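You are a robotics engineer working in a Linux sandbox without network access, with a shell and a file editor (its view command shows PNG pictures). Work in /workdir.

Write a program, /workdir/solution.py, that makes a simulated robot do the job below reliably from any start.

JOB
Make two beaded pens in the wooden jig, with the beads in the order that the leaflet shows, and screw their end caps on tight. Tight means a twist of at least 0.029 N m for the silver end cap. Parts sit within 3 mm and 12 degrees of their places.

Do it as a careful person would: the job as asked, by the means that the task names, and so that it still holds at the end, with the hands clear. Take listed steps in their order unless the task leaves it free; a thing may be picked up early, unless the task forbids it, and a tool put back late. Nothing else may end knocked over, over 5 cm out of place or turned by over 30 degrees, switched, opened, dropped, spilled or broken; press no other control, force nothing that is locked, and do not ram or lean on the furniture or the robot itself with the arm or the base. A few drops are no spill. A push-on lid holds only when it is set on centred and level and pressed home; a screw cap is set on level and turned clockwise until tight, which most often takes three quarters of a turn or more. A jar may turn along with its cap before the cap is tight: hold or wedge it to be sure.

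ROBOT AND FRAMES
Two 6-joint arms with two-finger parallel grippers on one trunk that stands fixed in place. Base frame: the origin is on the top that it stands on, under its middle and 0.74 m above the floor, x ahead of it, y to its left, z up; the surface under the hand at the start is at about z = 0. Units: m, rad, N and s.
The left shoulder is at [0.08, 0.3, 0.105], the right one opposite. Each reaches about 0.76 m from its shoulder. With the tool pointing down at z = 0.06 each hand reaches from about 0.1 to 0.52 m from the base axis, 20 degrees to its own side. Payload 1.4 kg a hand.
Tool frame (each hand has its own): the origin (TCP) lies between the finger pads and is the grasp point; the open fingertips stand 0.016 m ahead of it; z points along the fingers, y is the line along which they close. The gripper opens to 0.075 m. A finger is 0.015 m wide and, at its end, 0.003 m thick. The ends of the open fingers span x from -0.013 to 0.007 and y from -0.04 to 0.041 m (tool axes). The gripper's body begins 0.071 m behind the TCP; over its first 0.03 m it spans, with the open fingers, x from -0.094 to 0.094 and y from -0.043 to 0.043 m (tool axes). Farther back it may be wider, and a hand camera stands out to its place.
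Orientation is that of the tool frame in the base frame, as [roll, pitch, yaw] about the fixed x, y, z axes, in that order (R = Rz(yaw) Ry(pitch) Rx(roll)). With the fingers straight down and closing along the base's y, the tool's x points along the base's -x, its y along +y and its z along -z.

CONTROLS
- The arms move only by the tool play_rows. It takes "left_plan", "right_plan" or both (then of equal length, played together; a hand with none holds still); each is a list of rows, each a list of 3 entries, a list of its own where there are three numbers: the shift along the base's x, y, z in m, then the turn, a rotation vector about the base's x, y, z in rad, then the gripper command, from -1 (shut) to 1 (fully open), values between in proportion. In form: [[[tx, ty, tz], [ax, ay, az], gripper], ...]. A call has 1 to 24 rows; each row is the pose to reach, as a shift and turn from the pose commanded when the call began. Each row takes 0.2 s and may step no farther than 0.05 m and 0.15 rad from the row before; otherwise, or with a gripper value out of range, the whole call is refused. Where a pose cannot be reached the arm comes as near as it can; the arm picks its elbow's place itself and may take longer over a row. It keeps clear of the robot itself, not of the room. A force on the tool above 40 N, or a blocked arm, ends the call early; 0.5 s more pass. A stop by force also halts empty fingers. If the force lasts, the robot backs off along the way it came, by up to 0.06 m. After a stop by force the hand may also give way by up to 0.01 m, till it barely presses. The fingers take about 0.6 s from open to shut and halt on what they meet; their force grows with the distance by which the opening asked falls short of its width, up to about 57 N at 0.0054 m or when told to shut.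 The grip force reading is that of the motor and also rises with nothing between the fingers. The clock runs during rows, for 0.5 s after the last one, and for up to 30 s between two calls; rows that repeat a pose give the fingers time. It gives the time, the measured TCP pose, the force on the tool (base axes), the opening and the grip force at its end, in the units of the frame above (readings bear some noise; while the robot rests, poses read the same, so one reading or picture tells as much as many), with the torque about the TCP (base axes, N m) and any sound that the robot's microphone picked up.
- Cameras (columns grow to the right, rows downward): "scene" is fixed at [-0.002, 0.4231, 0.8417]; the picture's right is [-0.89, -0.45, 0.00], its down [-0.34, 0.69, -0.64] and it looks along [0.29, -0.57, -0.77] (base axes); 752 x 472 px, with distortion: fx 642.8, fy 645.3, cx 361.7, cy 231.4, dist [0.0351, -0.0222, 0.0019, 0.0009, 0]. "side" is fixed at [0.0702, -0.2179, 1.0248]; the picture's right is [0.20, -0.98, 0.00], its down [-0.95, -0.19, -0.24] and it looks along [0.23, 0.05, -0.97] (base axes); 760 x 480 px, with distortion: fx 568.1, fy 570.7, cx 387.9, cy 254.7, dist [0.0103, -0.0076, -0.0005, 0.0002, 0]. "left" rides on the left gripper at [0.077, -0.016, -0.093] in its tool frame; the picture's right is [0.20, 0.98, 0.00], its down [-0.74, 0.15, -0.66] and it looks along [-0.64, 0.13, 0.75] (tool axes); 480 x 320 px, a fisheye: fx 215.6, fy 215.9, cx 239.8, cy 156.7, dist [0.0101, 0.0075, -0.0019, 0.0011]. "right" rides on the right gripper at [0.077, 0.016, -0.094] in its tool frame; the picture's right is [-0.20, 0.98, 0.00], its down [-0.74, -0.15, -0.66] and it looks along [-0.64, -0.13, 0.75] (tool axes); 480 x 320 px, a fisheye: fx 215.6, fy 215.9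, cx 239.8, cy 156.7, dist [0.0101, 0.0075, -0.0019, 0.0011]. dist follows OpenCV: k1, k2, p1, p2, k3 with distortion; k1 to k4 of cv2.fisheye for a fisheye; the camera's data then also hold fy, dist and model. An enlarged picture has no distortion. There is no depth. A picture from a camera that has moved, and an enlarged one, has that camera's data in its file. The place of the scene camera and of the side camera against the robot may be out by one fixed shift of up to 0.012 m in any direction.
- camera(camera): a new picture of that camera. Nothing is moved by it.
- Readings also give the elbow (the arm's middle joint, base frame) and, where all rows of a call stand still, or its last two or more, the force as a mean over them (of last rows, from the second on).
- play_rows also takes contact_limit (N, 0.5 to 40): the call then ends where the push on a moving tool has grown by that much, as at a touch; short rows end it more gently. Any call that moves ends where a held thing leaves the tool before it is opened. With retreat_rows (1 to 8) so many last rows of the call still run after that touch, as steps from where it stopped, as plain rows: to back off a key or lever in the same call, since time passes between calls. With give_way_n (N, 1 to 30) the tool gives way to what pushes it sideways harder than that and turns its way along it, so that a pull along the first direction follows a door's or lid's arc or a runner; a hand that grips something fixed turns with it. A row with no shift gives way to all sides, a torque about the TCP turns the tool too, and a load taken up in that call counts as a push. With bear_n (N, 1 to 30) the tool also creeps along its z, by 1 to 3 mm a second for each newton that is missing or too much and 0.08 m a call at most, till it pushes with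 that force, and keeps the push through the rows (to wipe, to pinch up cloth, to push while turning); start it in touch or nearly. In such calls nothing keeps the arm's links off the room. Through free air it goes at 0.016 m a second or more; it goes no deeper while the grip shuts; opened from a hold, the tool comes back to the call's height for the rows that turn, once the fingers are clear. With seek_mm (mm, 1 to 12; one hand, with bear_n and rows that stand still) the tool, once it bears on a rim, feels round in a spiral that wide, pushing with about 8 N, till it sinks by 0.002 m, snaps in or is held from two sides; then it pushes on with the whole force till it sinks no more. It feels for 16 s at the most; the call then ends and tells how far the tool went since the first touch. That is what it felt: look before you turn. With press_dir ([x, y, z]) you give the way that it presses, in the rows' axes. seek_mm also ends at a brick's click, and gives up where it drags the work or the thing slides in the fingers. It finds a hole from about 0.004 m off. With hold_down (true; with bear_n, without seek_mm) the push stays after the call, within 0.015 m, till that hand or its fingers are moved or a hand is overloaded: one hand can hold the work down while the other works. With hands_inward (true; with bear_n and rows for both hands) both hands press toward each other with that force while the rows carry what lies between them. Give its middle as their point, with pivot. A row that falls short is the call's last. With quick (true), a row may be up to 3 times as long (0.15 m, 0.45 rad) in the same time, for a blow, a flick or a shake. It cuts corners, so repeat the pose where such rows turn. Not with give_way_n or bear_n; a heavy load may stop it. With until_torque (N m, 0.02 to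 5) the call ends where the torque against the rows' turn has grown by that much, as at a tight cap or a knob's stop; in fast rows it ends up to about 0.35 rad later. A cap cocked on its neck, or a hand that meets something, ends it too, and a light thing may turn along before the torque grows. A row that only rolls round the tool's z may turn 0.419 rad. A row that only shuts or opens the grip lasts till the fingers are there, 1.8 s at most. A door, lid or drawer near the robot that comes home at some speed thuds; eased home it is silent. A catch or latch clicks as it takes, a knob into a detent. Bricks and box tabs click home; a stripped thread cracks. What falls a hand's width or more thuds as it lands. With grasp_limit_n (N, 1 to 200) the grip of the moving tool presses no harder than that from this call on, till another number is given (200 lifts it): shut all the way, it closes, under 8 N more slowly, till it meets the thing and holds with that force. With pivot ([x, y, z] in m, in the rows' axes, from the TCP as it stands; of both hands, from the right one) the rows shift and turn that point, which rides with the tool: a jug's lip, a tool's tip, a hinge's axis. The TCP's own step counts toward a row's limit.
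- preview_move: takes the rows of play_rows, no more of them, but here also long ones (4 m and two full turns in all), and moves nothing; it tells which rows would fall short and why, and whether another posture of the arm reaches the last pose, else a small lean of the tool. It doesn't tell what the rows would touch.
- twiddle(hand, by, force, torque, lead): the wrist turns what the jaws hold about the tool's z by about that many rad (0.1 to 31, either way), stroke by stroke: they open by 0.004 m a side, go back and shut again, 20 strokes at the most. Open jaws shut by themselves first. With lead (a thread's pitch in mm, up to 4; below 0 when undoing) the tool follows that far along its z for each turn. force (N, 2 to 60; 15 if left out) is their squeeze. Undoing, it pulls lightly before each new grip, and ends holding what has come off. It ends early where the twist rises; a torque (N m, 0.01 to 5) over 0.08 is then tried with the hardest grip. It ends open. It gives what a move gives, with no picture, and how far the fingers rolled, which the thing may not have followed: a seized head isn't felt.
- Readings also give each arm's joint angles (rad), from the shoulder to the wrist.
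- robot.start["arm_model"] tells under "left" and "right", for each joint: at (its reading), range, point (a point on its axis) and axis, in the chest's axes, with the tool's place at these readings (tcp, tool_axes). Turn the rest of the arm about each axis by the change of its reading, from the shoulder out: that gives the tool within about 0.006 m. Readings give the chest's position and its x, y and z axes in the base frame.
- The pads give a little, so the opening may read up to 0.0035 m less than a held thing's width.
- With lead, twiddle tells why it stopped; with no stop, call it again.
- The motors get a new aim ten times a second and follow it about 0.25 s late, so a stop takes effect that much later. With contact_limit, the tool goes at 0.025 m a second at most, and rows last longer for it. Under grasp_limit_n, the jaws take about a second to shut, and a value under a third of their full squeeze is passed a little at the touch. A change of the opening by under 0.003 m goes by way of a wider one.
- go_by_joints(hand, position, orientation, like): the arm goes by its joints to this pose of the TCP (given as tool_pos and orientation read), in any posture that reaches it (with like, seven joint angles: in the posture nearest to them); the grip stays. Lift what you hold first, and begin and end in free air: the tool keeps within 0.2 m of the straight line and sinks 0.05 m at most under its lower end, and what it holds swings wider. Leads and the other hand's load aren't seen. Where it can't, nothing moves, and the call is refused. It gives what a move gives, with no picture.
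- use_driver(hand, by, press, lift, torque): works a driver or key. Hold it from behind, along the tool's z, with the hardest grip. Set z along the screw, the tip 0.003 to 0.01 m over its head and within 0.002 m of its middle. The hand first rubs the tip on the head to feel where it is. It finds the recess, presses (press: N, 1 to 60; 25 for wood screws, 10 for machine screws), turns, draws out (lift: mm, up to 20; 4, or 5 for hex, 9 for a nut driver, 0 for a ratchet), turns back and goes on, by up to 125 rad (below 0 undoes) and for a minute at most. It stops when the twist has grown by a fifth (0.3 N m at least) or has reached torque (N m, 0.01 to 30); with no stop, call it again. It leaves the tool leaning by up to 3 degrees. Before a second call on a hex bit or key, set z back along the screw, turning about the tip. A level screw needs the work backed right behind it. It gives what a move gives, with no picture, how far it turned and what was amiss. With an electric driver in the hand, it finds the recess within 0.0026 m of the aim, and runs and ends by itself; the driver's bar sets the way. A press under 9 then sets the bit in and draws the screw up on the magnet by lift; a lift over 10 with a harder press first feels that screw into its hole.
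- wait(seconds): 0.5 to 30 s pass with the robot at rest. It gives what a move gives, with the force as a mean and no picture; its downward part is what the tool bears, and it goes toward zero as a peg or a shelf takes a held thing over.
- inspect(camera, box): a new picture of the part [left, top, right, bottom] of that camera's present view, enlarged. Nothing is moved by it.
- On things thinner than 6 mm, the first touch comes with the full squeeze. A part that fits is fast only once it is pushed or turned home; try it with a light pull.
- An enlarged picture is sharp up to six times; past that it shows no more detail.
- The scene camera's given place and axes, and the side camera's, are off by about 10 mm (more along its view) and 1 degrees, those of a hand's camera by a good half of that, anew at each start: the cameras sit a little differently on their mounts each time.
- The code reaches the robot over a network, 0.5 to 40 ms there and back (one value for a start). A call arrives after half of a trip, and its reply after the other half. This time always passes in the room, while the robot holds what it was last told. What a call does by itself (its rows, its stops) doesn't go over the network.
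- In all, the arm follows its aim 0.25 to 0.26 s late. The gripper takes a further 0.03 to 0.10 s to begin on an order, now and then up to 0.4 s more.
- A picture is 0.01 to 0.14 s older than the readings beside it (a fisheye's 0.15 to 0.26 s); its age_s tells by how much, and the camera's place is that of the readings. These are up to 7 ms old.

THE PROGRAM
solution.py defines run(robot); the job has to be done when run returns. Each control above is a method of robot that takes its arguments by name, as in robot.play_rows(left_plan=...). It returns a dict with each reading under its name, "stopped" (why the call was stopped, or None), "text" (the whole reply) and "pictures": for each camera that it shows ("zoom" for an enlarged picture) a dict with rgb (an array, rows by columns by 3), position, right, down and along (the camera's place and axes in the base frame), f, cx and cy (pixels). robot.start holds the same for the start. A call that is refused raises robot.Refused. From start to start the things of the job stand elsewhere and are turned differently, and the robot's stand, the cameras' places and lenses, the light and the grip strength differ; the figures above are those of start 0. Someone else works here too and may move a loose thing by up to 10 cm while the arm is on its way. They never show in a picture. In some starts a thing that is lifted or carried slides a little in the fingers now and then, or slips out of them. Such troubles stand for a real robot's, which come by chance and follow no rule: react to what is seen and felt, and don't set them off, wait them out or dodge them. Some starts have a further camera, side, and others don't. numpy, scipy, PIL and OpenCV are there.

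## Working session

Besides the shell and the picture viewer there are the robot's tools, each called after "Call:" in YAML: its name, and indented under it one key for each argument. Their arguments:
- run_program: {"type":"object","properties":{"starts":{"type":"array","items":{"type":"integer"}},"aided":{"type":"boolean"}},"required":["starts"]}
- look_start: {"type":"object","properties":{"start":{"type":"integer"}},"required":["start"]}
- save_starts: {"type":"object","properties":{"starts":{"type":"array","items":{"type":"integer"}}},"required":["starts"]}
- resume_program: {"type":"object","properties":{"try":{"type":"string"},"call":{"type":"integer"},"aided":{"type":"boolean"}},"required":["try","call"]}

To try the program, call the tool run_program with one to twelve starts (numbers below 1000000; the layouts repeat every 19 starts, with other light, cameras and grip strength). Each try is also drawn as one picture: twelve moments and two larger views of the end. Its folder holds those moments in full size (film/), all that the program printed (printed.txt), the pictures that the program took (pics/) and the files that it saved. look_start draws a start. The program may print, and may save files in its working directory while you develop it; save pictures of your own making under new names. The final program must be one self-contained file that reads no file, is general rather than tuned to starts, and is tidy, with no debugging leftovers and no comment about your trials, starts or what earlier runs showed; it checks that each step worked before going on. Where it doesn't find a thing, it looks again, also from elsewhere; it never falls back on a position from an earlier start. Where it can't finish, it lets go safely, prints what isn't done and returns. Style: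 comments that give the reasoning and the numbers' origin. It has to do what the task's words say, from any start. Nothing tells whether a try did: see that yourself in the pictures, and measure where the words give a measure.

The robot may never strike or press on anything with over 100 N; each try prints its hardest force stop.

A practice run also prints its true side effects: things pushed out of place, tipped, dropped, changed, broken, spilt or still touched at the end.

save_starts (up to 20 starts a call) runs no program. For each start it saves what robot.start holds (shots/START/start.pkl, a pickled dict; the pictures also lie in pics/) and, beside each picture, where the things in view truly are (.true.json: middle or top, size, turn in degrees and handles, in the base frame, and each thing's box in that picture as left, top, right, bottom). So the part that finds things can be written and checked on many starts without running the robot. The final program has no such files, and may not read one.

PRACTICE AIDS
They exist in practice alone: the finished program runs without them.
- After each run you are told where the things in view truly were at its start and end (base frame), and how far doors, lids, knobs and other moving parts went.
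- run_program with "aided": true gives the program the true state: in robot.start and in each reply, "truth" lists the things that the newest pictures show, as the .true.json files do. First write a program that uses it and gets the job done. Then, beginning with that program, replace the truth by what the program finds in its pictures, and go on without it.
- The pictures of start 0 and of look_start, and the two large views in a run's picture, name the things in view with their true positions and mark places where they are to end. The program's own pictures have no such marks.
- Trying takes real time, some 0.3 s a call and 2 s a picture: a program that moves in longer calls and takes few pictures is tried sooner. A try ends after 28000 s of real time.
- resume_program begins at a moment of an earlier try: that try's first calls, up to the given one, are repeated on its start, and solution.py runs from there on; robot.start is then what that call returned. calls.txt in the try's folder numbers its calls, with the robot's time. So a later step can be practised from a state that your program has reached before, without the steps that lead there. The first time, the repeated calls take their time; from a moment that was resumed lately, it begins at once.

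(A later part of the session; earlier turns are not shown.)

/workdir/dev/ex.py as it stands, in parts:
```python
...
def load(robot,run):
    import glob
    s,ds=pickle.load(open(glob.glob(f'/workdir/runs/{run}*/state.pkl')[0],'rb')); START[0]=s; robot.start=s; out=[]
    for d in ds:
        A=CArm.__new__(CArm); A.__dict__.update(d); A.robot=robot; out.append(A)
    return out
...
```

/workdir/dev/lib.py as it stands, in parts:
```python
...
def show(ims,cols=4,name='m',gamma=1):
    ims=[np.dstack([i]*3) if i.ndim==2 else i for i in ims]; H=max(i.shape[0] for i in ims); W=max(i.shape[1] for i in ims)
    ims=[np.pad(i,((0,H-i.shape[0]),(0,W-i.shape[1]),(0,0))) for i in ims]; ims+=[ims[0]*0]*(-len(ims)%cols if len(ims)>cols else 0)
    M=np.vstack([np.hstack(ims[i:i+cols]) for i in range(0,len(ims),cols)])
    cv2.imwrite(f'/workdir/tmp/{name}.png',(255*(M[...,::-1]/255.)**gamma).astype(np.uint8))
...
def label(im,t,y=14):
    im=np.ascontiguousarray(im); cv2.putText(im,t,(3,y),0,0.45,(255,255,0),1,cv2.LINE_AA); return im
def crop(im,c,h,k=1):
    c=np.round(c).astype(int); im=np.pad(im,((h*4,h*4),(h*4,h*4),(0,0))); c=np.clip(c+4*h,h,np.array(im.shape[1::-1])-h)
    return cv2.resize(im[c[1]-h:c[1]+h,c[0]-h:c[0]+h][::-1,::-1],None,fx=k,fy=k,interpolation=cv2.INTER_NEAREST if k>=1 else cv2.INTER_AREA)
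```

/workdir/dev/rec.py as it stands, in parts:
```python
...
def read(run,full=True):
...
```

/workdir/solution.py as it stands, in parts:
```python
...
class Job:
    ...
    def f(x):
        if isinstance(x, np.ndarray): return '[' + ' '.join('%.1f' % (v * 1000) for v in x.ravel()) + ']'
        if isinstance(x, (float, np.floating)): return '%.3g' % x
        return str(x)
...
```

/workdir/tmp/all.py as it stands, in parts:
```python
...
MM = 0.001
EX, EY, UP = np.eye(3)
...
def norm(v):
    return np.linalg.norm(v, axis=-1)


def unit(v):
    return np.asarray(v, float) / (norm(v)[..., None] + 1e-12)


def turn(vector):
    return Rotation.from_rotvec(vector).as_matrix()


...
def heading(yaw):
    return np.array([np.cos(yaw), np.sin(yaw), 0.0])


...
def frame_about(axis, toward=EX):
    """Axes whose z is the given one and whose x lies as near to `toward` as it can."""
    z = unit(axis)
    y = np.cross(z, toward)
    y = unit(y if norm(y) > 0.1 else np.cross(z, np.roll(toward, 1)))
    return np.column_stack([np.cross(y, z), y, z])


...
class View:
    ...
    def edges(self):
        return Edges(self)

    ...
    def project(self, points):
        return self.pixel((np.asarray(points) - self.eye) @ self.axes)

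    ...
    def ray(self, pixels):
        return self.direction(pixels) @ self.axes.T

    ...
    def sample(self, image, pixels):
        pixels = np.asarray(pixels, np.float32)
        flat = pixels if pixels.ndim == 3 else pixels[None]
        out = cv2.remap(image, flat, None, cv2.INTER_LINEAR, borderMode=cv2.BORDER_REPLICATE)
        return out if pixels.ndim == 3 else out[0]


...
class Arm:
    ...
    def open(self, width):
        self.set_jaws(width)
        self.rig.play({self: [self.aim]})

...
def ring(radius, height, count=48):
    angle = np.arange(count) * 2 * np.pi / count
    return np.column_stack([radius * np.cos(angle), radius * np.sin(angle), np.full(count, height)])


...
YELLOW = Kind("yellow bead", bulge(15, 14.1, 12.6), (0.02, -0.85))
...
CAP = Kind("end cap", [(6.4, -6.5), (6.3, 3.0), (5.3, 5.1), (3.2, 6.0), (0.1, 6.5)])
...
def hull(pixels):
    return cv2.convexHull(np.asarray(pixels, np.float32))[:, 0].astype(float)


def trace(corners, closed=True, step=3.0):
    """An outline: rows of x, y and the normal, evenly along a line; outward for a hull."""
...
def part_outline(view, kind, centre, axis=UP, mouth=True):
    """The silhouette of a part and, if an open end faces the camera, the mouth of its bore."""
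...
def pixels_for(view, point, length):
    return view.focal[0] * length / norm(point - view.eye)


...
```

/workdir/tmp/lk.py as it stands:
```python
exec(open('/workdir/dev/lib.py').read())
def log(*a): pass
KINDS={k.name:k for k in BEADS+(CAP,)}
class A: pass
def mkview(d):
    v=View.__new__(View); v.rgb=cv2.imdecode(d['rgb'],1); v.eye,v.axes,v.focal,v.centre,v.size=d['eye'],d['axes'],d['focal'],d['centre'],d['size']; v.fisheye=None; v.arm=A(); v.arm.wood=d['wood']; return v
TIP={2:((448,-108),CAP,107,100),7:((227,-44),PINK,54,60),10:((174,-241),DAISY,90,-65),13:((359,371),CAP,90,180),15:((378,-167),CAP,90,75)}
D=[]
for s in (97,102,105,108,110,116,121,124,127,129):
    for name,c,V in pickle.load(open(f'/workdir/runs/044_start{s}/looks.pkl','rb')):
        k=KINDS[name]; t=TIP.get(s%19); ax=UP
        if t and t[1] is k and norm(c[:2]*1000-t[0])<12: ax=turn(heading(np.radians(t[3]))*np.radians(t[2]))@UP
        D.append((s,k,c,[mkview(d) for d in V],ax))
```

View /workdir/tmp/m.png

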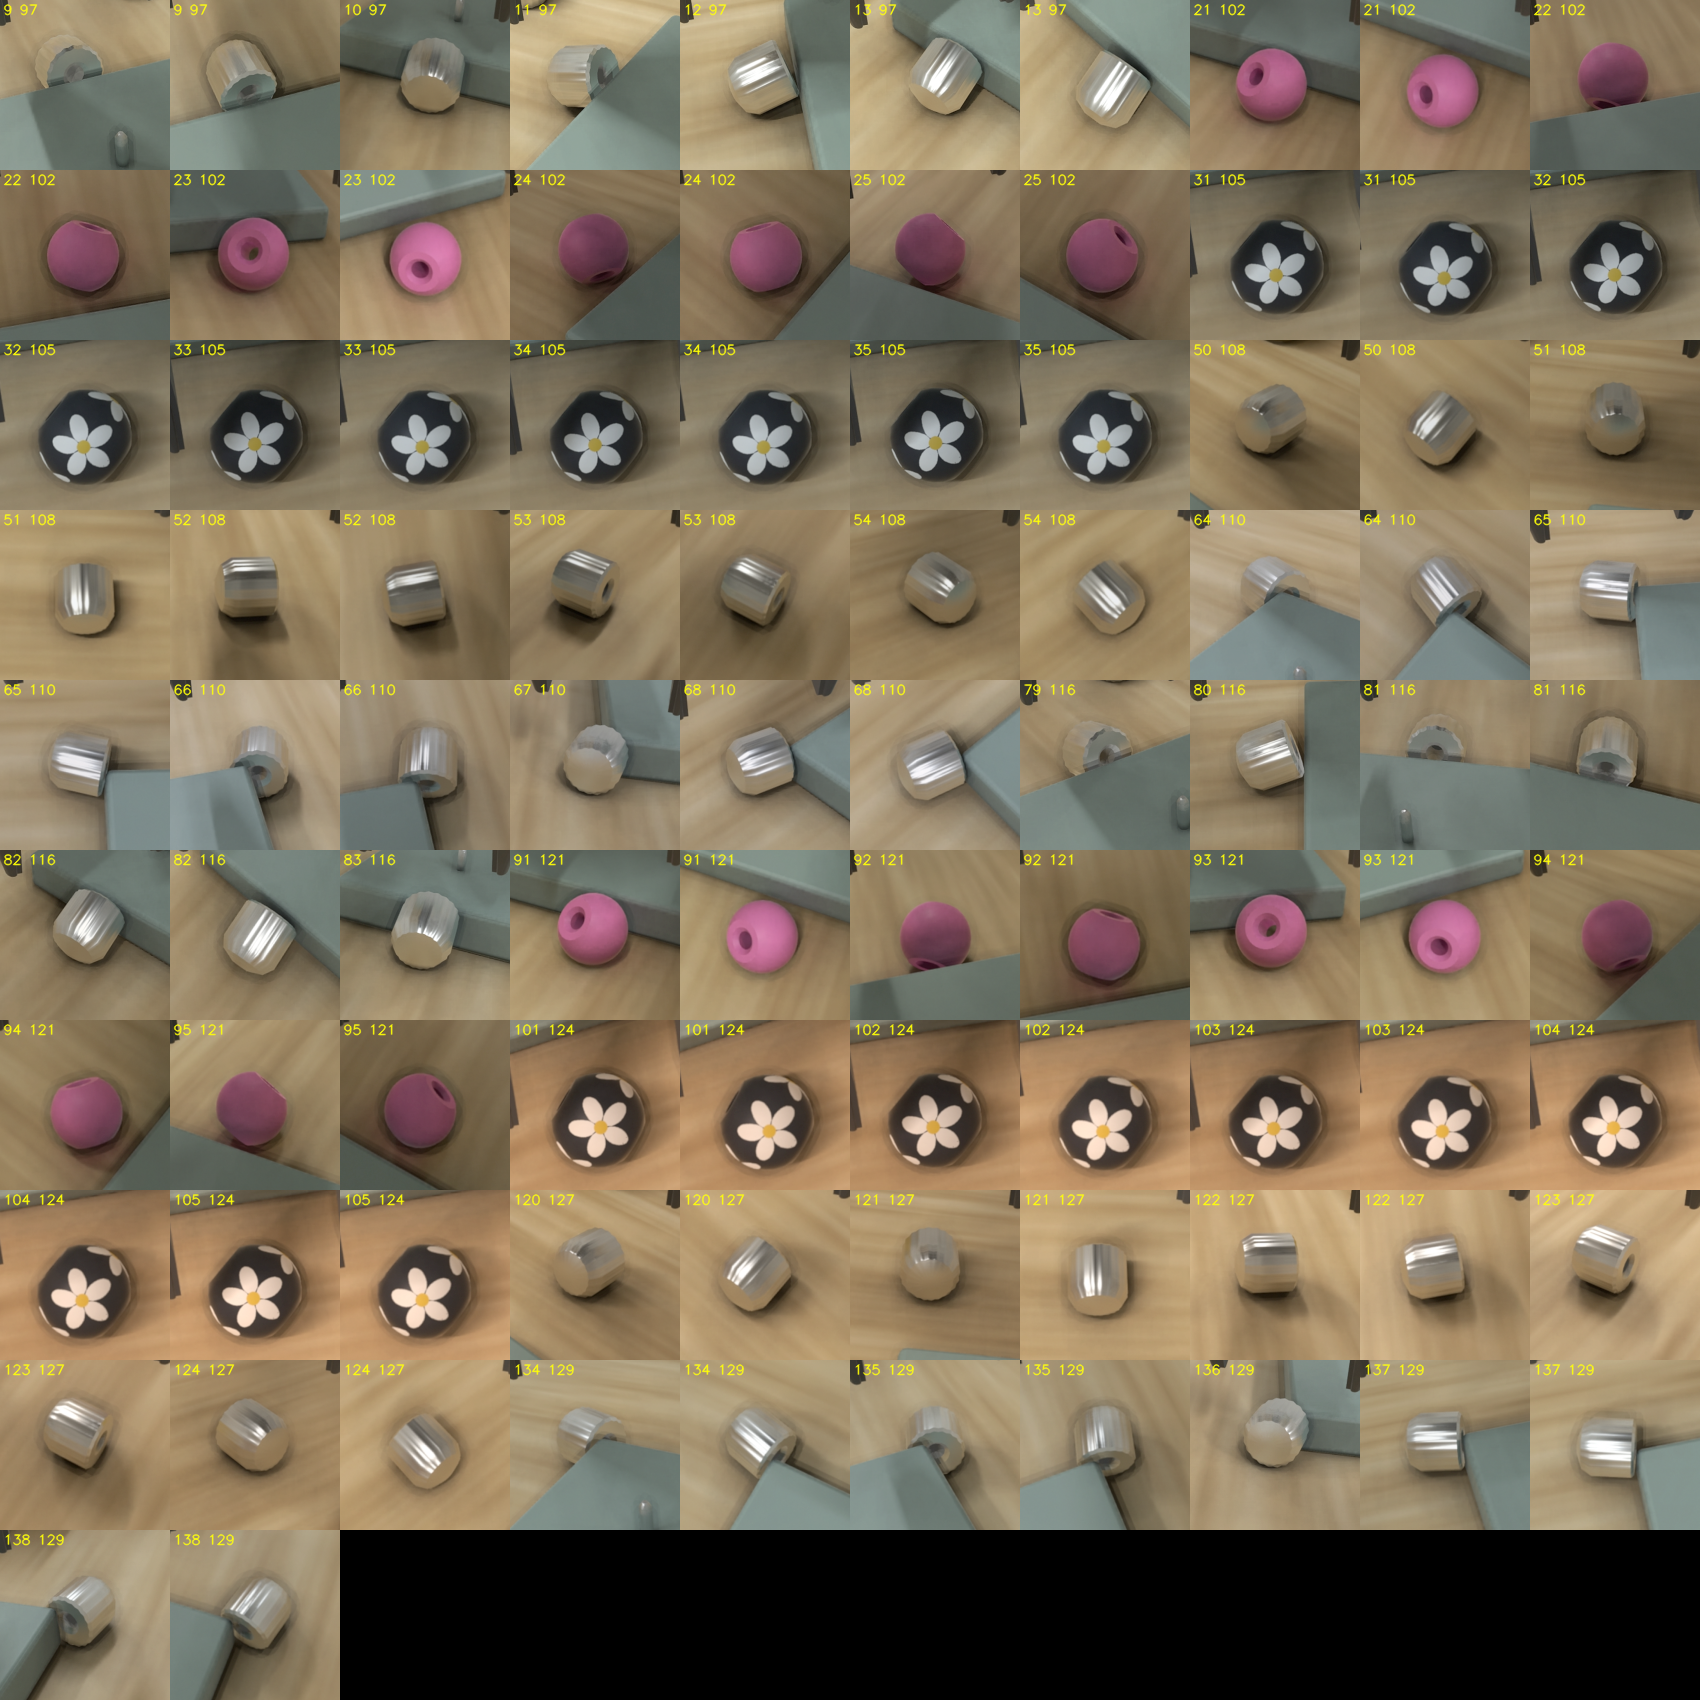

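```bash
cd /workdir; cat > tmp/a.py <<'EOF'
exec(open('/workdir/tmp/lk.py').read())
ims=[]
for i,(s,k,c,V,ax) in sorted(enumerate(D),key=lambda e:e[1][1].name):
    if ax is UP and s in (97,102,105,108,110,124):
        for v in V[:1]+V[-1:]:
            h=int(pixels_for(v,c,0.018)); ims.append(label(cv2.resize(crop(v.rgb,v.project(c),h),(140,140),interpolation=cv2.INTER_AREA),f'{i} {s} {len(V)}'))
show(ims,12,gamma=0.8)
EOF
python3 tmp/a.py
```

```text
(no output)
```

View /workdir/tmp/m.png

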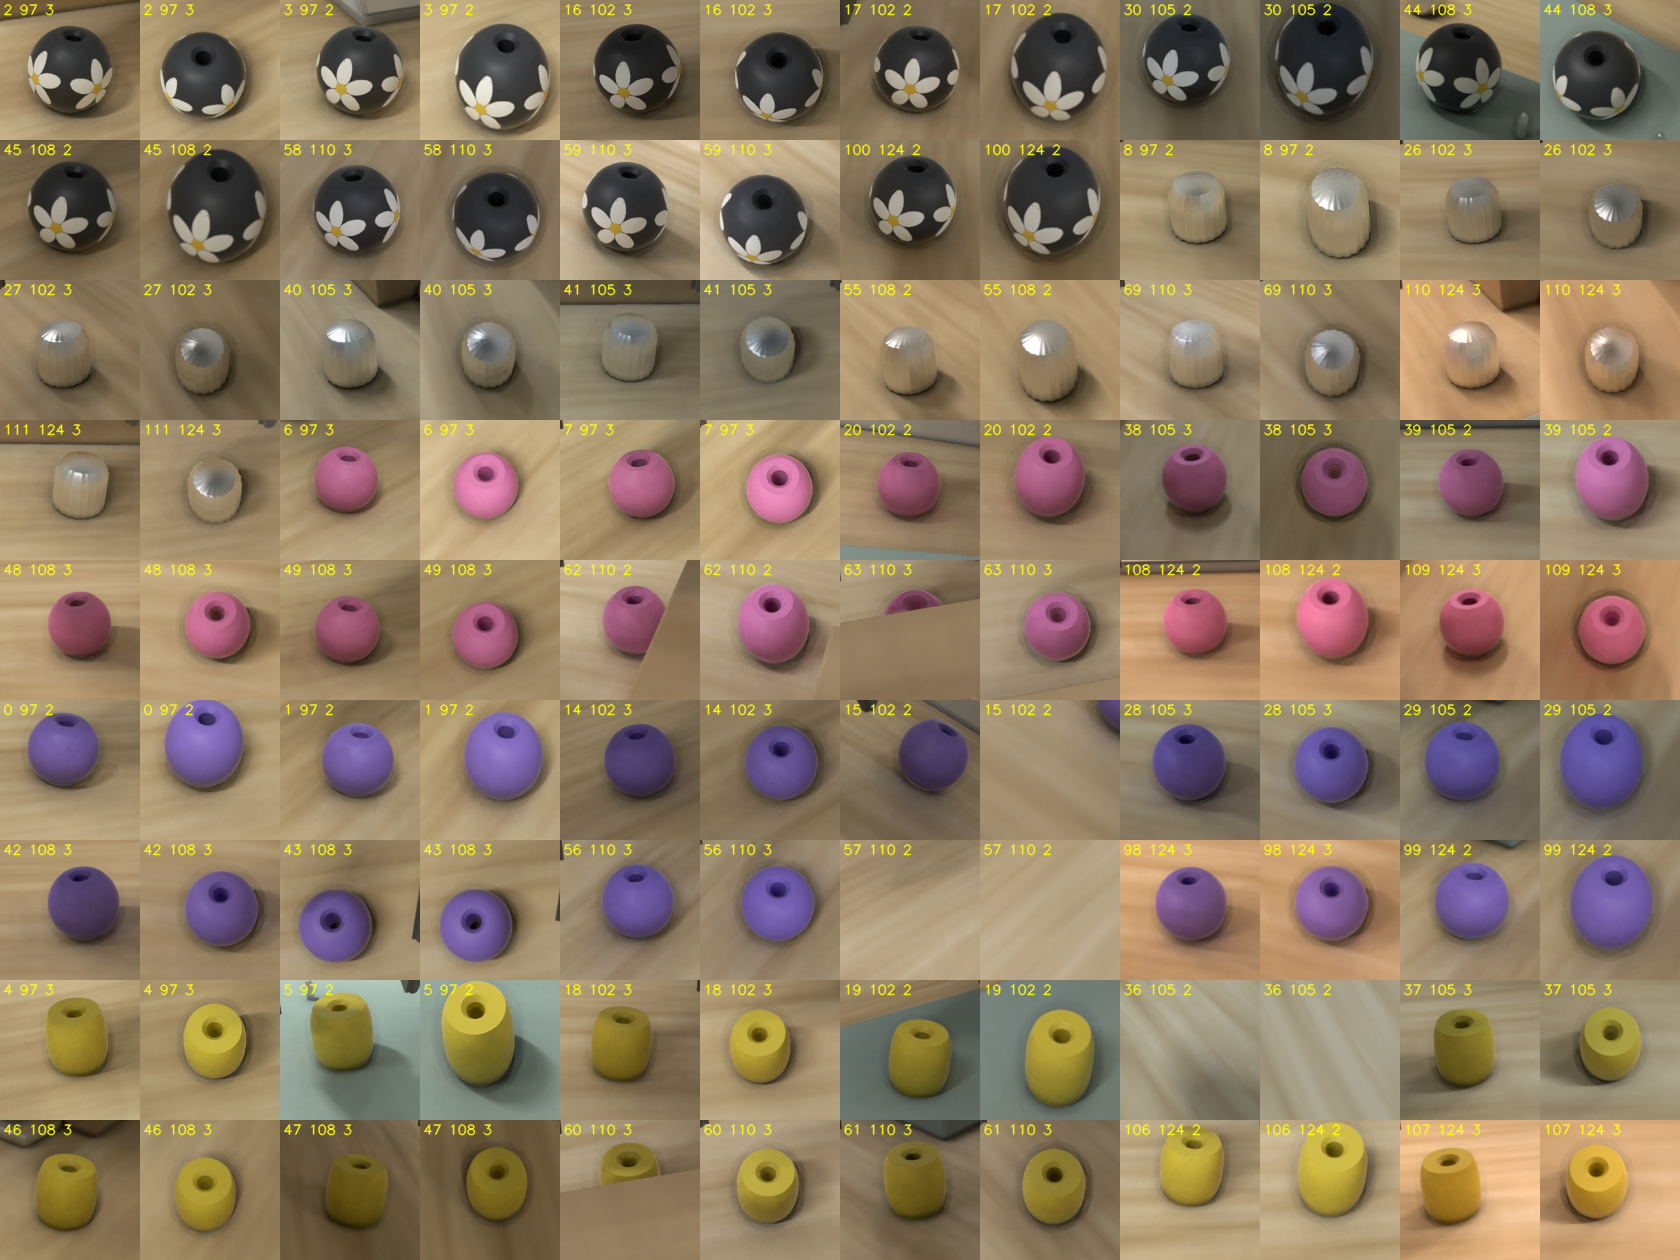

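```bash
cd /workdir; cat > tmp/a.py <<'EOF'
exec(open('/workdir/tmp/lk.py').read())
def locate(view,kind,centre):
    ball=np.concatenate([ring(kind.radius*1.0*(1.08 if kind in(CAP,YELLOW) else 0.97),0)])@frame_about(centre-view.eye).T
    if kind in (CAP,YELLOW): ball=kind.body
    fit=view.edges.fit(trace(hull(view.project(centre+ball))),view.project(centre),pixels_for(view,centre,10*MM),0.06)
    return view.eye+view.ray(fit.pixel)*norm(centre-view.eye),fit
out=[]
t=time.time()
for i,(s,k,c,V,ax) in enumerate(D):
    if k is not CAP: continue
    axes=[UP]+[turn(heading(yaw)*np.radians(lean))@UP for lean in (75,90,107,180) for yaw in np.arange(1 if lean==180 else 24)*np.pi/12]
    S=np.zeros((len(V),len(axes)))
    for n,v in enumerate(V):
        for j,a in enumerate(axes):
            ol=part_outline(v,k,c,a,mouth=False); f=v.edges.fit(ol,v.project(c),pixels_for(v,c,7*MM),0.04); S[n,j]=f.share
    axes=np.array(axes); out.append((i,S,axes))
    def rep(T): j=T[1:].argmax()+1; return 'up %.2f best %.2f err %3.0f'%(T[0],T[j],np.degrees(np.arccos(np.clip(axes[j]@ax,-1,1))))
    print(i,s,'T' if ax is not UP else 'u',rep(S[0]),'|',rep(S[1]),'|',rep(S[:2].mean(0)),'|',rep(S.mean(0)) if len(V)>2 else '')
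print(time.time()-t)
pickle.dump(out,open('tmp/capS.pkl','wb'))
EOF
python3 tmp/a.py
```

```text
8 97 u up 0.69 best 0.59 err 107 | up 0.68 best 0.61 err  90 | up 0.69 best 0.58 err 180 | 
9 97 T up 0.30 best 0.44 err  76 | up 0.32 best 0.59 err 138 | up 0.31 best 0.46 err  76 | up 0.37 best 0.50 err  76
10 97 T up 0.47 best 0.58 err  76 | up 0.57 best 0.65 err  76 | up 0.52 best 0.61 err  76 | 
11 97 T up 0.33 best 0.47 err  76 | up 0.40 best 0.57 err  76 | up 0.36 best 0.52 err  76 | 
12 97 T up 0.42 best 0.59 err  76 | up 0.44 best 0.71 err  76 | up 0.43 best 0.65 err  76 | 
13 97 T up 0.39 best 0.60 err  76 | up 0.47 best 0.68 err  76 | up 0.43 best 0.64 err  76 | up 0.43 best 0.62 err  76
26 102 u up 0.69 best 0.60 err 180 | up 0.63 best 0.66 err  90 | up 0.66 best 0.58 err  90 | up 0.65 best 0.60 err 180
27 102 u up 0.67 best 0.60 err 107 | up 0.67 best 0.69 err  75 | up 0.67 best 0.60 err 107 | up 0.68 best 0.62 err 180
40 105 u up 0.68 best 0.55 err  75 | up 0.70 best 0.59 err 180 | up 0.69 best 0.56 err 180 | up 0.69 best 0.62 err 180
41 105 u up 0.68 best 0.68 err  75 | up 0.68 best 0.71 err  75 | up 0.68 best 0.65 err  90 | up 0.71 best 0.66 err 180
50 108 T up 0.32 best 0.60 err 104 | up 0.46 best 0.64 err  90 | up 0.39 best 0.58 err  90 | up 0.40 best 0.60 err  90
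51 108 T up 0.38 best 0.58 err  90 | up 0.59 best 0.67 err  90 | up 0.48 best 0.63 err  90 | up 0.48 best 0.63 err  90
52 108 T up 0.45 best 0.63 err  90 | up 0.42 best 0.60 err  76 | up 0.44 best 0.60 err  90 | up 0.43 best 0.60 err  90
53 108 T up 0.37 best 0.60 err 104 | up 0.40 best 0.72 err 104 | up 0.39 best 0.60 err  90 | up 0.39 best 0.60 err  90
54 108 T up 0.31 best 0.65 err  76 | up 0.36 best 0.60 err  90 | up 0.34 best 0.60 err  90 | up 0.38 best 0.62 err  90
55 108 u up 0.73 best 0.62 err  75 | up 0.68 best 0.65 err 107 | up 0.70 best 0.60 err  75 | 
64 110 T up 0.24 best 0.49 err 104 | up 0.40 best 0.53 err  90 | up 0.32 best 0.48 err  90 | up 0.34 best 0.50 err  90
65 110 T up 0.41 best 0.62 err  90 | up 0.46 best 0.62 err  90 | up 0.43 best 0.62 err  90 | up 0.43 best 0.64 err  90
66 110 T up 0.40 best 0.48 err  90 | up 0.58 best 0.60 err  90 | up 0.49 best 0.53 err  90 | up 0.49 best 0.54 err  90
67 110 T up 0.45 best 0.70 err  90 | up 0.55 best 0.75 err  90 | up 0.50 best 0.72 err  90 | 
68 110 T up 0.33 best 0.77 err  90 | up 0.35 best 0.64 err  76 | up 0.34 best 0.69 err  90 | up 0.37 best 0.68 err  90
69 110 u up 0.71 best 0.59 err 107 | up 0.72 best 0.66 err  90 | up 0.71 best 0.58 err  90 | up 0.72 best 0.63 err 180
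78 116 u up 0.72 best 0.65 err 180 | up 0.69 best 0.69 err 107 | up 0.70 best 0.62 err  90 | 
79 116 T up 0.33 best 0.43 err  76 | up 0.34 best 0.53 err 138 | up 0.33 best 0.45 err  76 | 
80 116 T up 0.39 best 0.71 err  76 | up 0.51 best 0.80 err  76 | up 0.45 best 0.76 err  76 | 
81 116 T up 0.29 best 0.38 err  76 | up 0.33 best 0.51 err 175 | up 0.31 best 0.40 err  76 | up 0.41 best 0.45 err  76
82 116 T up 0.45 best 0.75 err  76 | up 0.45 best 0.76 err  76 | up 0.45 best 0.76 err  76 | up 0.45 best 0.74 err  76
83 116 T up 0.44 best 0.54 err  76 | up 0.51 best 0.70 err  76 | up 0.48 best 0.62 err  76 | 
96 121 u up 0.69 best 0.64 err  90 | up 0.68 best 0.70 err  75 | up 0.69 best 0.63 err  90 | up 0.68 best 0.64 err 180
97 121 u up 0.62 best 0.63 err  90 | up 0.63 best 0.65 err  75 | up 0.63 best 0.58 err  90 | up 0.62 best 0.57 err 180
110 124 u up 0.65 best 0.52 err 107 | up 0.60 best 0.58 err  75 | up 0.63 best 0.54 err  75 | up 0.66 best 0.59 err 180
111 124 u up 0.69 best 0.69 err  75 | up 0.66 best 0.70 err  90 | up 0.67 best 0.67 err  90 | up 0.69 best 0.62 err  90
120 127 T up 0.37 best 0.62 err 104 | up 0.43 best 0.58 err  90 | up 0.40 best 0.58 err 104 | up 0.41 best 0.56 err  90
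121 127 T up 0.50 best 0.70 err  90 | up 0.56 best 0.74 err  90 | up 0.53 best 0.72 err  90 | up 0.51 best 0.67 err  90
122 127 T up 0.46 best 0.59 err  90 | up 0.47 best 0.61 err  76 | up 0.46 best 0.59 err  90 | up 0.45 best 0.60 err  90
123 127 T up 0.38 best 0.57 err  90 | up 0.47 best 0.66 err  90 | up 0.43 best 0.61 err  90 | up 0.44 best 0.60 err  90
124 127 T up 0.35 best 0.64 err  76 | up 0.36 best 0.65 err  90 | up 0.35 best 0.60 err  90 | up 0.41 best 0.62 err  90
125 127 u up 0.68 best 0.62 err 107 | up 0.60 best 0.63 err  75 | up 0.64 best 0.58 err  90 | 
134 129 T up 0.22 best 0.47 err 104 | up 0.35 best 0.54 err  90 | up 0.28 best 0.49 err  90 | up 0.30 best 0.48 err  90
135 129 T up 0.39 best 0.48 err  90 | up 0.46 best 0.57 err  90 | up 0.42 best 0.52 err  90 | up 0.45 best 0.53 err  90
136 129 T up 0.41 best 0.67 err  90 | up 0.54 best 0.72 err  90 | up 0.48 best 0.68 err  90 | 
137 129 T up 0.42 best 0.63 err  90 | up 0.45 best 0.66 err  90 | up 0.43 best 0.65 err  90 | up 0.42 best 0.67 err  90
138 129 T up 0.46 best 0.57 err  76 | up 0.51 best 0.66 err  90 | up 0.49 best 0.61 err  90 | up 0.48 best 0.58 err  90
139 129 u up 0.65 best 0.52 err 180 | up 0.69 best 0.67 err  90 | up 0.67 best 0.56 err 180 | up 0.69 best 0.61 err 180
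40.18280363082886
```

```bash
cd /workdir; sed -i 's/ax=turn(heading(np.radians(t\[3\]))\*np.radians(t\[2\]))@UP/ax=turn(heading(np.radians(t[3]+90))*np.radians(t[2]))@UP/' tmp/lk.py
cat > tmp/a.py <<'EOF'
exec(open('/workdir/tmp/lk.py').read())
for i,S,axes in pickle.load(open('tmp/capS.pkl','rb')):
    s,k,c,V,ax=D[i]
    if ax is UP: continue
    def rep(T): j=T[1:].argmax()+1; fl=T[(axes@axes[j])<-0.3].max(); return 'err %3.0f flip %.2f'%(np.degrees(np.arccos(np.clip(axes[j]@ax,-1,1))),fl/T[j])
    print(i,s,rep(S[:2].mean(0)),'|',rep(S.mean(0)) if len(V)>2 else '',end='   ' if i%2 else '\n')
EOF
python3 tmp/a.py
cat > tmp/b.py <<'EOF'
exec(open('/workdir/tmp/lk.py').read())
def bore(view,kind,centre,axes):
    """log contrast of the bore's mouth"""
    facing=axes@unit(view.eye-centre); ends=axes*np.sign(facing)[:,None]
    fr=np.array([frame_about(a) for a in ends])
    inner=np.r_[ring(0.5*MM,kind.height/2-0.6*MM,4),ring(1.2*MM,kind.height/2-0.6*MM,8)]; outer=ring(3.9*MM,kind.height/2,12)
    g=np.log(cv2.GaussianBlur(view.rgb.astype(np.float32),(0,0),1.5).sum(2)+12).astype(np.float32)
    I=view.sample(g,view.project(centre+np.einsum('nij,kj->nki',fr,inner))); O=view.sample(g,view.project(centre+np.einsum('nij,kj->nki',fr,outer)))
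    return np.sort(O,1)[:,2]-I.mean(1),np.abs(facing)
axes=np.array([UP]+[turn(heading(yaw)*np.radians(lean))@UP for lean in (40,50,60,70,80,90) for yaw in np.arange(36)*np.pi/18])
for i,(s,k,c,V,ax) in sorted(enumerate(D),key=lambda e:e[1][1].name):
    if k is CAP: continue
    line=f'{i} {s} {k.name[:3]} '+('T' if ax is not UP else 'u')
    for v in V:
        f=v.edges.fit(part_outline(v,k,c,UP,mouth=False),v.project(c),pixels_for(v,c,10*MM),0.06)
        cc=v.eye+v.ray(f.pixel)*norm(c-v.eye)/f.scale
        b,fa=bore(v,k,cc,axes); b=b*(fa>0.35); j=b[1:].argmax()+1
        line+=' | sh %.2f up %5.2f best %.2f e%3.0f'%(f.share,b[0],b[j],np.degrees(np.arccos(min(1,abs(axes[j]@ax)))))
    print(line)
EOF
python3 tmp/b.py
```

```text
9 97 err  10 flip 0.98 | err  10 flip 0.94   10 97 err  10 flip 0.95 | 
11 97 err  10 flip 0.83 |    12 97 err  10 flip 0.78 | 
13 97 err  10 flip 0.79 | err  10 flip 0.85   50 108 err   0 flip 0.92 | err   0 flip 0.88
51 108 err 163 flip 0.93 | err 163 flip 0.92   52 108 err   0 flip 0.82 | err   0 flip 0.86
53 108 err   0 flip 0.92 | err   0 flip 0.93   54 108 err   0 flip 0.96 | err   0 flip 0.86
64 110 err   0 flip 0.99 | err   0 flip 0.93
65 110 err   0 flip 0.77 | err   0 flip 0.78   66 110 err  17 flip 0.91 | err   0 flip 0.97
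67 110 err 180 flip 0.97 |    68 110 err   0 flip 0.82 | err   0 flip 0.83
79 116 err  10 flip 0.96 |    80 116 err  10 flip 0.73 | 
81 116 err  10 flip 0.99 | err  10 flip 0.97   82 116 err  10 flip 0.75 | err  10 flip 0.79
83 116 err  10 flip 0.86 |    120 127 err  21 flip 0.93 | err   0 flip 0.94
121 127 err  15 flip 0.94 | err 163 flip 0.98   122 127 err   0 flip 0.85 | err   0 flip 0.87
123 127 err   0 flip 0.95 | err   0 flip 0.97   124 127 err   0 flip 0.99 | err   0 flip 0.96
134 129 err   0 flip 0.90 | err   0 flip 0.90
135 129 err 165 flip 0.95 | err 165 flip 0.94   136 129 err 180 flip 0.98 | 
137 129 err   0 flip 0.80 | err   0 flip 0.77   138 129 err   0 flip 0.96 | err   0 flip 0.96
2 97 dai u | sh 0.74 up  1.23 best 0.12 e 70 | sh 0.85 up  1.40 best 0.23 e 70 | sh 0.74 up  1.52 best 0.19 e 90
3 97 dai u | sh 0.66 up  1.16 best 0.12 e 70 | sh 0.75 up  1.21 best 0.80 e 80
16 102 dai u | sh 0.80 up  1.19 best 0.21 e 70 | sh 0.80 up  1.64 best 0.42 e 80 | sh 0.83 up  1.63 best 0.07 e 80
17 102 dai u | sh 0.81 up  1.11 best 0.26 e 70 | sh 0.81 up  1.25 best 0.16 e 70
30 105 dai u | sh 0.66 up  1.35 best 0.64 e 80 | sh 0.70 up  1.46 best 0.15 e 80
31 105 dai T | sh 0.53 up -1.44 best 0.20 e 64 | sh 0.65 up -0.90 best 0.08 e 69 | sh 0.63 up -1.03 best 0.10 e 65
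32 105 dai T | sh 0.59 up -1.20 best 0.15 e 40 | sh 0.64 up -0.91 best 0.17 e 65 | sh 0.57 up -1.25 best 0.07 e 54
33 105 dai T | sh 0.61 up -1.16 best 0.25 e 68 | sh 0.64 up -0.90 best 0.19 e 65 | sh 0.57 up -1.26 best 0.09 e 50
34 105 dai T | sh 0.61 up -1.17 best 0.21 e 68 | sh 0.67 up -0.92 best 0.18 e 65 | sh 0.61 up -0.97 best 0.10 e 65
35 105 dai T | sh 0.59 up -1.20 best 0.22 e 40 | sh 0.65 up -0.90 best 0.17 e 65 | sh 0.61 up -0.97 best 0.10 e 65
44 108 dai u | sh 0.77 up  1.40 best 0.36 e 70 | sh 0.68 up  1.76 best 0.60 e 80 | sh 0.75 up  1.69 best 0.61 e 80
45 108 dai u | sh 0.73 up  0.97 best 0.08 e 60 | sh 0.72 up  1.22 best 0.08 e 50
58 110 dai u | sh 0.69 up  1.24 best 0.40 e 80 | sh 0.76 up  1.46 best 0.15 e 70 | sh 0.71 up  1.52 best 0.39 e 90
59 110 dai u | sh 0.74 up  1.44 best 0.22 e 70 | sh 0.81 up  1.94 best 0.16 e 70 | sh 0.86 up  1.47 best 0.17 e 90
72 116 dai u | sh 0.68 up  1.04 best 0.10 e 60 | sh 0.78 up  1.47 best 0.13 e 70 | sh 0.75 up  1.54 best 0.26 e 90
73 116 dai u | sh 0.71 up  1.06 best 0.23 e 70 | sh 0.74 up  1.24 best 0.10 e 80
86 121 dai u | sh 0.11 up -0.02 best 0.04 e 50 | sh 0.10 up -0.02 best 0.03 e 70 | sh 0.10 up -0.05 best 0.02 e 70
87 121 dai u | sh 0.77 up  1.00 best 0.25 e 70 | sh 0.83 up  1.21 best 0.07 e 70
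100 124 dai u | sh 0.69 up  1.39 best 0.36 e 80 | sh 0.73 up  1.69 best 0.31 e 80
101 124 dai T | sh 0.62 up -1.16 best 0.13 e 52 | sh 0.53 up -1.09 best 0.07 e 50 | sh 0.63 up -1.05 best 0.08 e 65
102 124 dai T | sh 0.55 up -1.31 best 0.13 e 40 | sh 0.46 up -0.89 best 0.08 e 21 | sh 0.58 up -1.00 best 0.09 e 65
103 124 dai T | sh 0.58 up -1.18 best 0.15 e 57 | sh 0.46 up -0.88 best 0.08 e 21 | sh 0.58 up -1.00 best 0.09 e 65
104 124 dai T | sh 0.59 up -1.16 best 0.16 e 40 | sh 0.47 up -0.99 best 0.10 e 21 | sh 0.54 up -1.25 best 0.07 e 52
105 124 dai T | sh 0.58 up -1.19 best 0.15 e 40 | sh 0.44 up -0.87 best 0.06 e 21 | sh 0.60 up -1.00 best 0.11 e 65
114 127 dai u | sh 0.75 up  1.11 best 0.12 e 40 | sh 0.77 up  1.56 best 0.27 e 80 | sh 0.81 up  1.63 best 0.35 e 90
115 127 dai u | sh 0.70 up  0.94 best 0.06 e 60 | sh 0.71 up  1.31 best 0.07 e 70
128 129 dai u | sh 0.69 up  1.10 best 0.15 e 80 | sh 0.74 up  1.50 best 0.16 e 70 | sh 0.72 up  1.63 best 0.09 e 70
129 129 dai u | sh 0.73 up  1.43 best 0.24 e 70 | sh 0.79 up  1.91 best 0.16 e 70 | sh 0.86 up  1.74 best 0.12 e 70
6 97 pin u | sh 0.86 up  0.69 best -0.00 e 40 | sh 0.94 up  0.77 best -0.00 e 40 | sh 0.96 up  0.79 best -0.00 e 50
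7 97 pin u | sh 0.95 up  0.67 best -0.00 e 40 | sh 0.93 up  0.96 best 0.12 e 40 | sh 0.54 up  1.16 best -0.00 e 50
20 102 pin u | sh 0.80 up  0.78 best -0.00 e 40 | sh 0.91 up  1.12 best 0.02 e 40
21 102 pin T | sh 0.85 up -0.10 best 0.82 e  4 | sh 0.93 up -0.16 best 0.84 e  4 | sh 0.94 up -0.20 best 0.75 e  4
22 102 pin T | sh 0.67 up -0.10 best 0.15 e 26 | sh 0.66 up -0.14 best -0.00 e 26 | sh 0.58 up -0.08 best -0.00 e 16
23 102 pin T | sh 0.92 up -0.07 best 0.64 e  9 | sh 0.96 up -0.14 best 0.92 e  4 | sh 0.98 up -0.18 best 0.94 e  4
24 102 pin T | sh 0.74 up -0.01 best -0.00 e 63 | sh 0.73 up -0.17 best -0.00 e 45 | sh 0.75 up -0.17 best -0.00 e 54
25 102 pin T | sh 0.56 up -0.04 best 0.00 e 16 | sh 0.67 up -0.13 best 0.00 e 14 | sh 0.86 up -0.12 best 0.58 e  4
38 105 pin u | sh 0.74 up  1.49 best -0.00 e 40 | sh 0.91 up  1.48 best -0.00 e 40 | sh 0.66 up  0.73 best 0.11 e 40
39 105 pin u | sh 0.84 up  0.87 best -0.00 e 40 | sh 0.90 up  1.28 best 0.08 e 40
48 108 pin u | sh 0.79 up  0.90 best -0.00 e 40 | sh 0.90 up  1.35 best -0.00 e 40 | sh 0.92 up  1.10 best 0.12 e 40
49 108 pin u | sh 0.86 up  0.72 best -0.00 e 40 | sh 0.91 up  0.86 best 0.00 e 40 | sh 0.56 up  1.04 best -0.00 e 50
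62 110 pin u | sh 0.58 up  0.97 best 0.15 e 80 | sh 0.83 up  1.35 best 0.11 e 40
63 110 pin u | sh 0.32 up  0.53 best 0.09 e 40 | sh 0.81 up  1.06 best 0.09 e 40 | sh 0.79 up  0.90 best 0.06 e 40
76 116 pin u | sh 0.89 up  0.71 best 0.00 e 40 | sh 0.95 up  0.87 best -0.00 e 40 | sh 0.97 up  0.97 best -0.00 e 50
77 116 pin u | sh 0.96 up  0.52 best -0.00 e 40 | sh 0.95 up  0.86 best 0.03 e 40 | sh 0.98 up  0.85 best -0.00 e 50
90 121 pin u | sh 0.82 up  0.81 best -0.00 e 40 | sh 0.88 up  1.09 best 0.01 e 40
91 121 pin T | sh 0.86 up -0.08 best 0.84 e  4 | sh 0.92 up -0.13 best 0.81 e  4 | sh 0.94 up -0.20 best 0.71 e  4
92 121 pin T | sh 0.68 up -0.13 best 0.09 e 34 | sh 0.68 up -0.14 best -0.00 e 26 | sh 0.80 up -0.04 best -0.00 e 24
93 121 pin T | sh 0.88 up -0.07 best 0.65 e  6 | sh 0.96 up -0.12 best 0.90 e  9 | sh 0.97 up -0.18 best 0.89 e  4
94 121 pin T | sh 0.69 up  0.00 best -0.00 e 63 | sh 0.73 up -0.16 best -0.00 e 51 | sh 0.78 up -0.16 best -0.00 e 47
95 121 pin T | sh 0.55 up -0.08 best 0.00 e 16 | sh 0.66 up -0.14 best -0.00 e 16 | sh 0.86 up -0.04 best 0.49 e  4
108 124 pin u | sh 0.75 up  0.84 best -0.00 e 40 | sh 0.88 up  1.33 best 0.07 e 40
109 124 pin u | sh 0.70 up  1.50 best -0.00 e 40 | sh 0.86 up  1.51 best -0.00 e 40 | sh 0.98 up  0.94 best 0.19 e 40
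118 127 pin u | sh 0.76 up  0.87 best -0.00 e 40 | sh 0.91 up  1.23 best 0.07 e 40 | sh 0.93 up  1.00 best 0.11 e 40
119 127 pin u | sh 0.90 up  0.65 best -0.00 e 40 | sh 0.94 up  0.85 best -0.00 e 40 | sh 0.97 up  0.90 best -0.00 e 50
132 129 pin u | sh 0.46 up  0.77 best 0.01 e 70 | sh 0.75 up  1.22 best 0.03 e 40
133 129 pin u | sh 0.24 up -0.16 best -0.00 e 40 | sh 0.79 up  1.30 best 0.11 e 40 | sh 0.79 up  1.24 best 0.12 e 40
0 97 pur u | sh 0.82 up  0.73 best -0.00 e 40 | sh 0.95 up  0.87 best -0.00 e 40
1 97 pur u | sh 0.82 up  0.52 best -0.00 e 40 | sh 0.90 up  0.70 best -0.00 e 40
14 102 pur u | sh 0.71 up  0.72 best 0.00 e 40 | sh 0.92 up  0.96 best -0.00 e 40 | sh 0.97 up  0.92 best -0.00 e 50
15 102 pur u | sh 0.78 up  0.00 best -0.00 e 40 | sh 0.11 up -0.03 best 0.02 e 60
28 105 pur u | sh 0.84 up  0.99 best -0.00 e 40 | sh 0.90 up  1.44 best 0.02 e 40 | sh 0.92 up  1.08 best -0.00 e 50
29 105 pur u | sh 0.67 up  0.56 best -0.00 e 40 | sh 0.94 up  0.73 best -0.00 e 40
42 108 pur u | sh 0.82 up  0.93 best -0.00 e 40 | sh 0.84 up  1.30 best -0.00 e 40 | sh 0.92 up  1.09 best -0.00 e 50
43 108 pur u | sh 0.94 up  1.16 best -0.00 e 60 | sh 0.96 up  1.41 best -0.00 e 70 | sh 0.96 up  1.37 best -0.00 e 60
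56 110 pur u | sh 0.84 up  0.66 best 0.00 e 40 | sh 0.93 up  0.82 best -0.00 e 40 | sh 0.97 up  0.82 best -0.00 e 50
57 110 pur u | sh 0.12 up -0.02 best 0.01 e 70 | sh 0.09 up -0.02 best 0.02 e 70
70 116 pur u | sh 0.80 up  0.67 best -0.00 e 40 | sh 0.96 up  0.88 best -0.00 e 40
71 116 pur u | sh 0.69 up  0.60 best -0.00 e 40 | sh 0.92 up  0.83 best -0.00 e 40
84 121 pur u | sh 0.73 up  0.87 best -0.00 e 40 | sh 0.90 up  0.95 best -0.00 e 40 | sh 0.96 up  0.92 best -0.00 e 50
85 121 pur u | sh 0.81 up  0.00 best 0.01 e 60 | sh 0.11 up -0.06 best 0.02 e 50
98 124 pur u | sh 0.70 up  0.95 best -0.00 e 40 | sh 0.89 up  1.30 best -0.00 e 40 | sh 0.94 up  0.99 best -0.00 e 50
99 124 pur u | sh 0.70 up  0.56 best -0.00 e 40 | sh 0.93 up  0.80 best -0.00 e 40
112 127 pur u | sh 0.79 up  0.77 best -0.00 e 40 | sh 0.86 up  1.24 best -0.00 e 40 | sh 0.95 up  1.05 best -0.00 e 50
113 127 pur u | sh 0.91 up  1.32 best -0.00 e 60 | sh 0.95 up  1.56 best -0.00 e 70 | sh 0.95 up  1.45 best -0.00 e 60
126 129 pur u | sh 0.80 up  0.64 best 0.00 e 40 | sh 0.93 up  0.88 best -0.00 e 40 | sh 0.96 up  0.91 best -0.00 e 50
127 129 pur u | sh 0.77 up  0.54 best -0.00 e 40 | sh 0.91 up  0.70 best -0.00 e 40
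4 97 yel u | sh 0.78 up  0.78 best -0.00 e 40 | sh 0.81 up  1.10 best 0.05 e 40 | sh 0.84 up  0.91 best -0.00 e 50
5 97 yel u | sh 0.77 up  0.76 best 0.13 e 60 | sh 0.79 up  1.24 best -0.00 e 40
18 102 yel u | sh 0.81 up  0.71 best -0.00 e 40 | sh 0.83 up  1.00 best -0.00 e 40 | sh 0.80 up  0.95 best 0.01 e 40
19 102 yel u | sh 0.87 up  0.64 best -0.00 e 40 | sh 0.88 up  0.75 best -0.00 e 40
36 105 yel u | sh 0.11 up -0.04 best 0.00 e 40 | sh 0.14 up -0.00 best 0.02 e 70
37 105 yel u | sh 0.75 up  1.03 best 0.02 e 70 | sh 0.78 up  1.29 best 0.00 e 60 | sh 0.83 up  0.96 best 0.07 e 40
46 108 yel u | sh 0.81 up  0.71 best -0.00 e 40 | sh 0.86 up  0.78 best 0.00 e 40 | sh 0.82 up  0.70 best -0.00 e 50
47 108 yel u | sh 0.68 up  0.86 best -0.00 e 40 | sh 0.81 up  1.07 best 0.00 e 40 | sh 0.77 up  0.83 best 0.03 e 40
60 110 yel u | sh 0.44 up  0.84 best 0.19 e 60 | sh 0.86 up  1.13 best 0.06 e 40 | sh 0.73 up  1.00 best 0.05 e 90
61 110 yel u | sh 0.77 up  1.35 best -0.00 e 40 | sh 0.74 up  1.70 best -0.00 e 40 | sh 0.70 up  1.40 best 0.05 e 40
74 116 yel u | sh 0.81 up  0.75 best 0.01 e 80 | sh 0.84 up  1.17 best -0.00 e 40 | sh 0.83 up  1.17 best -0.00 e 50
75 116 yel u | sh 0.84 up  0.65 best -0.00 e 40 | sh 0.83 up  0.91 best -0.00 e 40 | sh 0.83 up  0.91 best 0.02 e 40
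88 121 yel u | sh 0.75 up  0.87 best 0.04 e 60 | sh 0.79 up  1.18 best -0.00 e 40 | sh 0.86 up  0.80 best 0.01 e 40
89 121 yel u | sh 0.79 up  0.81 best 0.01 e 80 | sh 0.81 up  1.04 best -0.00 e 40 | sh 0.79 up  1.05 best 0.02 e 40
106 124 yel u | sh 0.79 up  0.62 best -0.00 e 40 | sh 0.84 up  0.93 best -0.00 e 40
107 124 yel u | sh 0.79 up  1.17 best 0.07 e 60 | sh 0.75 up  1.29 best 0.00 e 40 | sh 0.78 up  1.05 best 0.11 e 40
116 127 yel u | sh 0.83 up  0.71 best -0.00 e 40 | sh 0.84 up  0.83 best 0.00 e 40 | sh 0.84 up  0.76 best -0.00 e 50
117 127 yel u | sh 0.84 up  0.80 best -0.00 e 40 | sh 0.84 up  1.00 best -0.00 e 40 | sh 0.81 up  0.78 best 0.02 e 40
130 129 yel u | sh 0.38 up  0.76 best 0.03 e 40 | sh 0.84 up  1.11 best 0.02 e 80 | sh 0.84 up  1.01 best 0.04 e 40
131 129 yel u | sh 0.17 up -0.37 best 0.19 e 40 | sh 0.08 up -0.06 best 0.05 e 80 | sh 0.11 up -0.08 best 0.02 e 40
```

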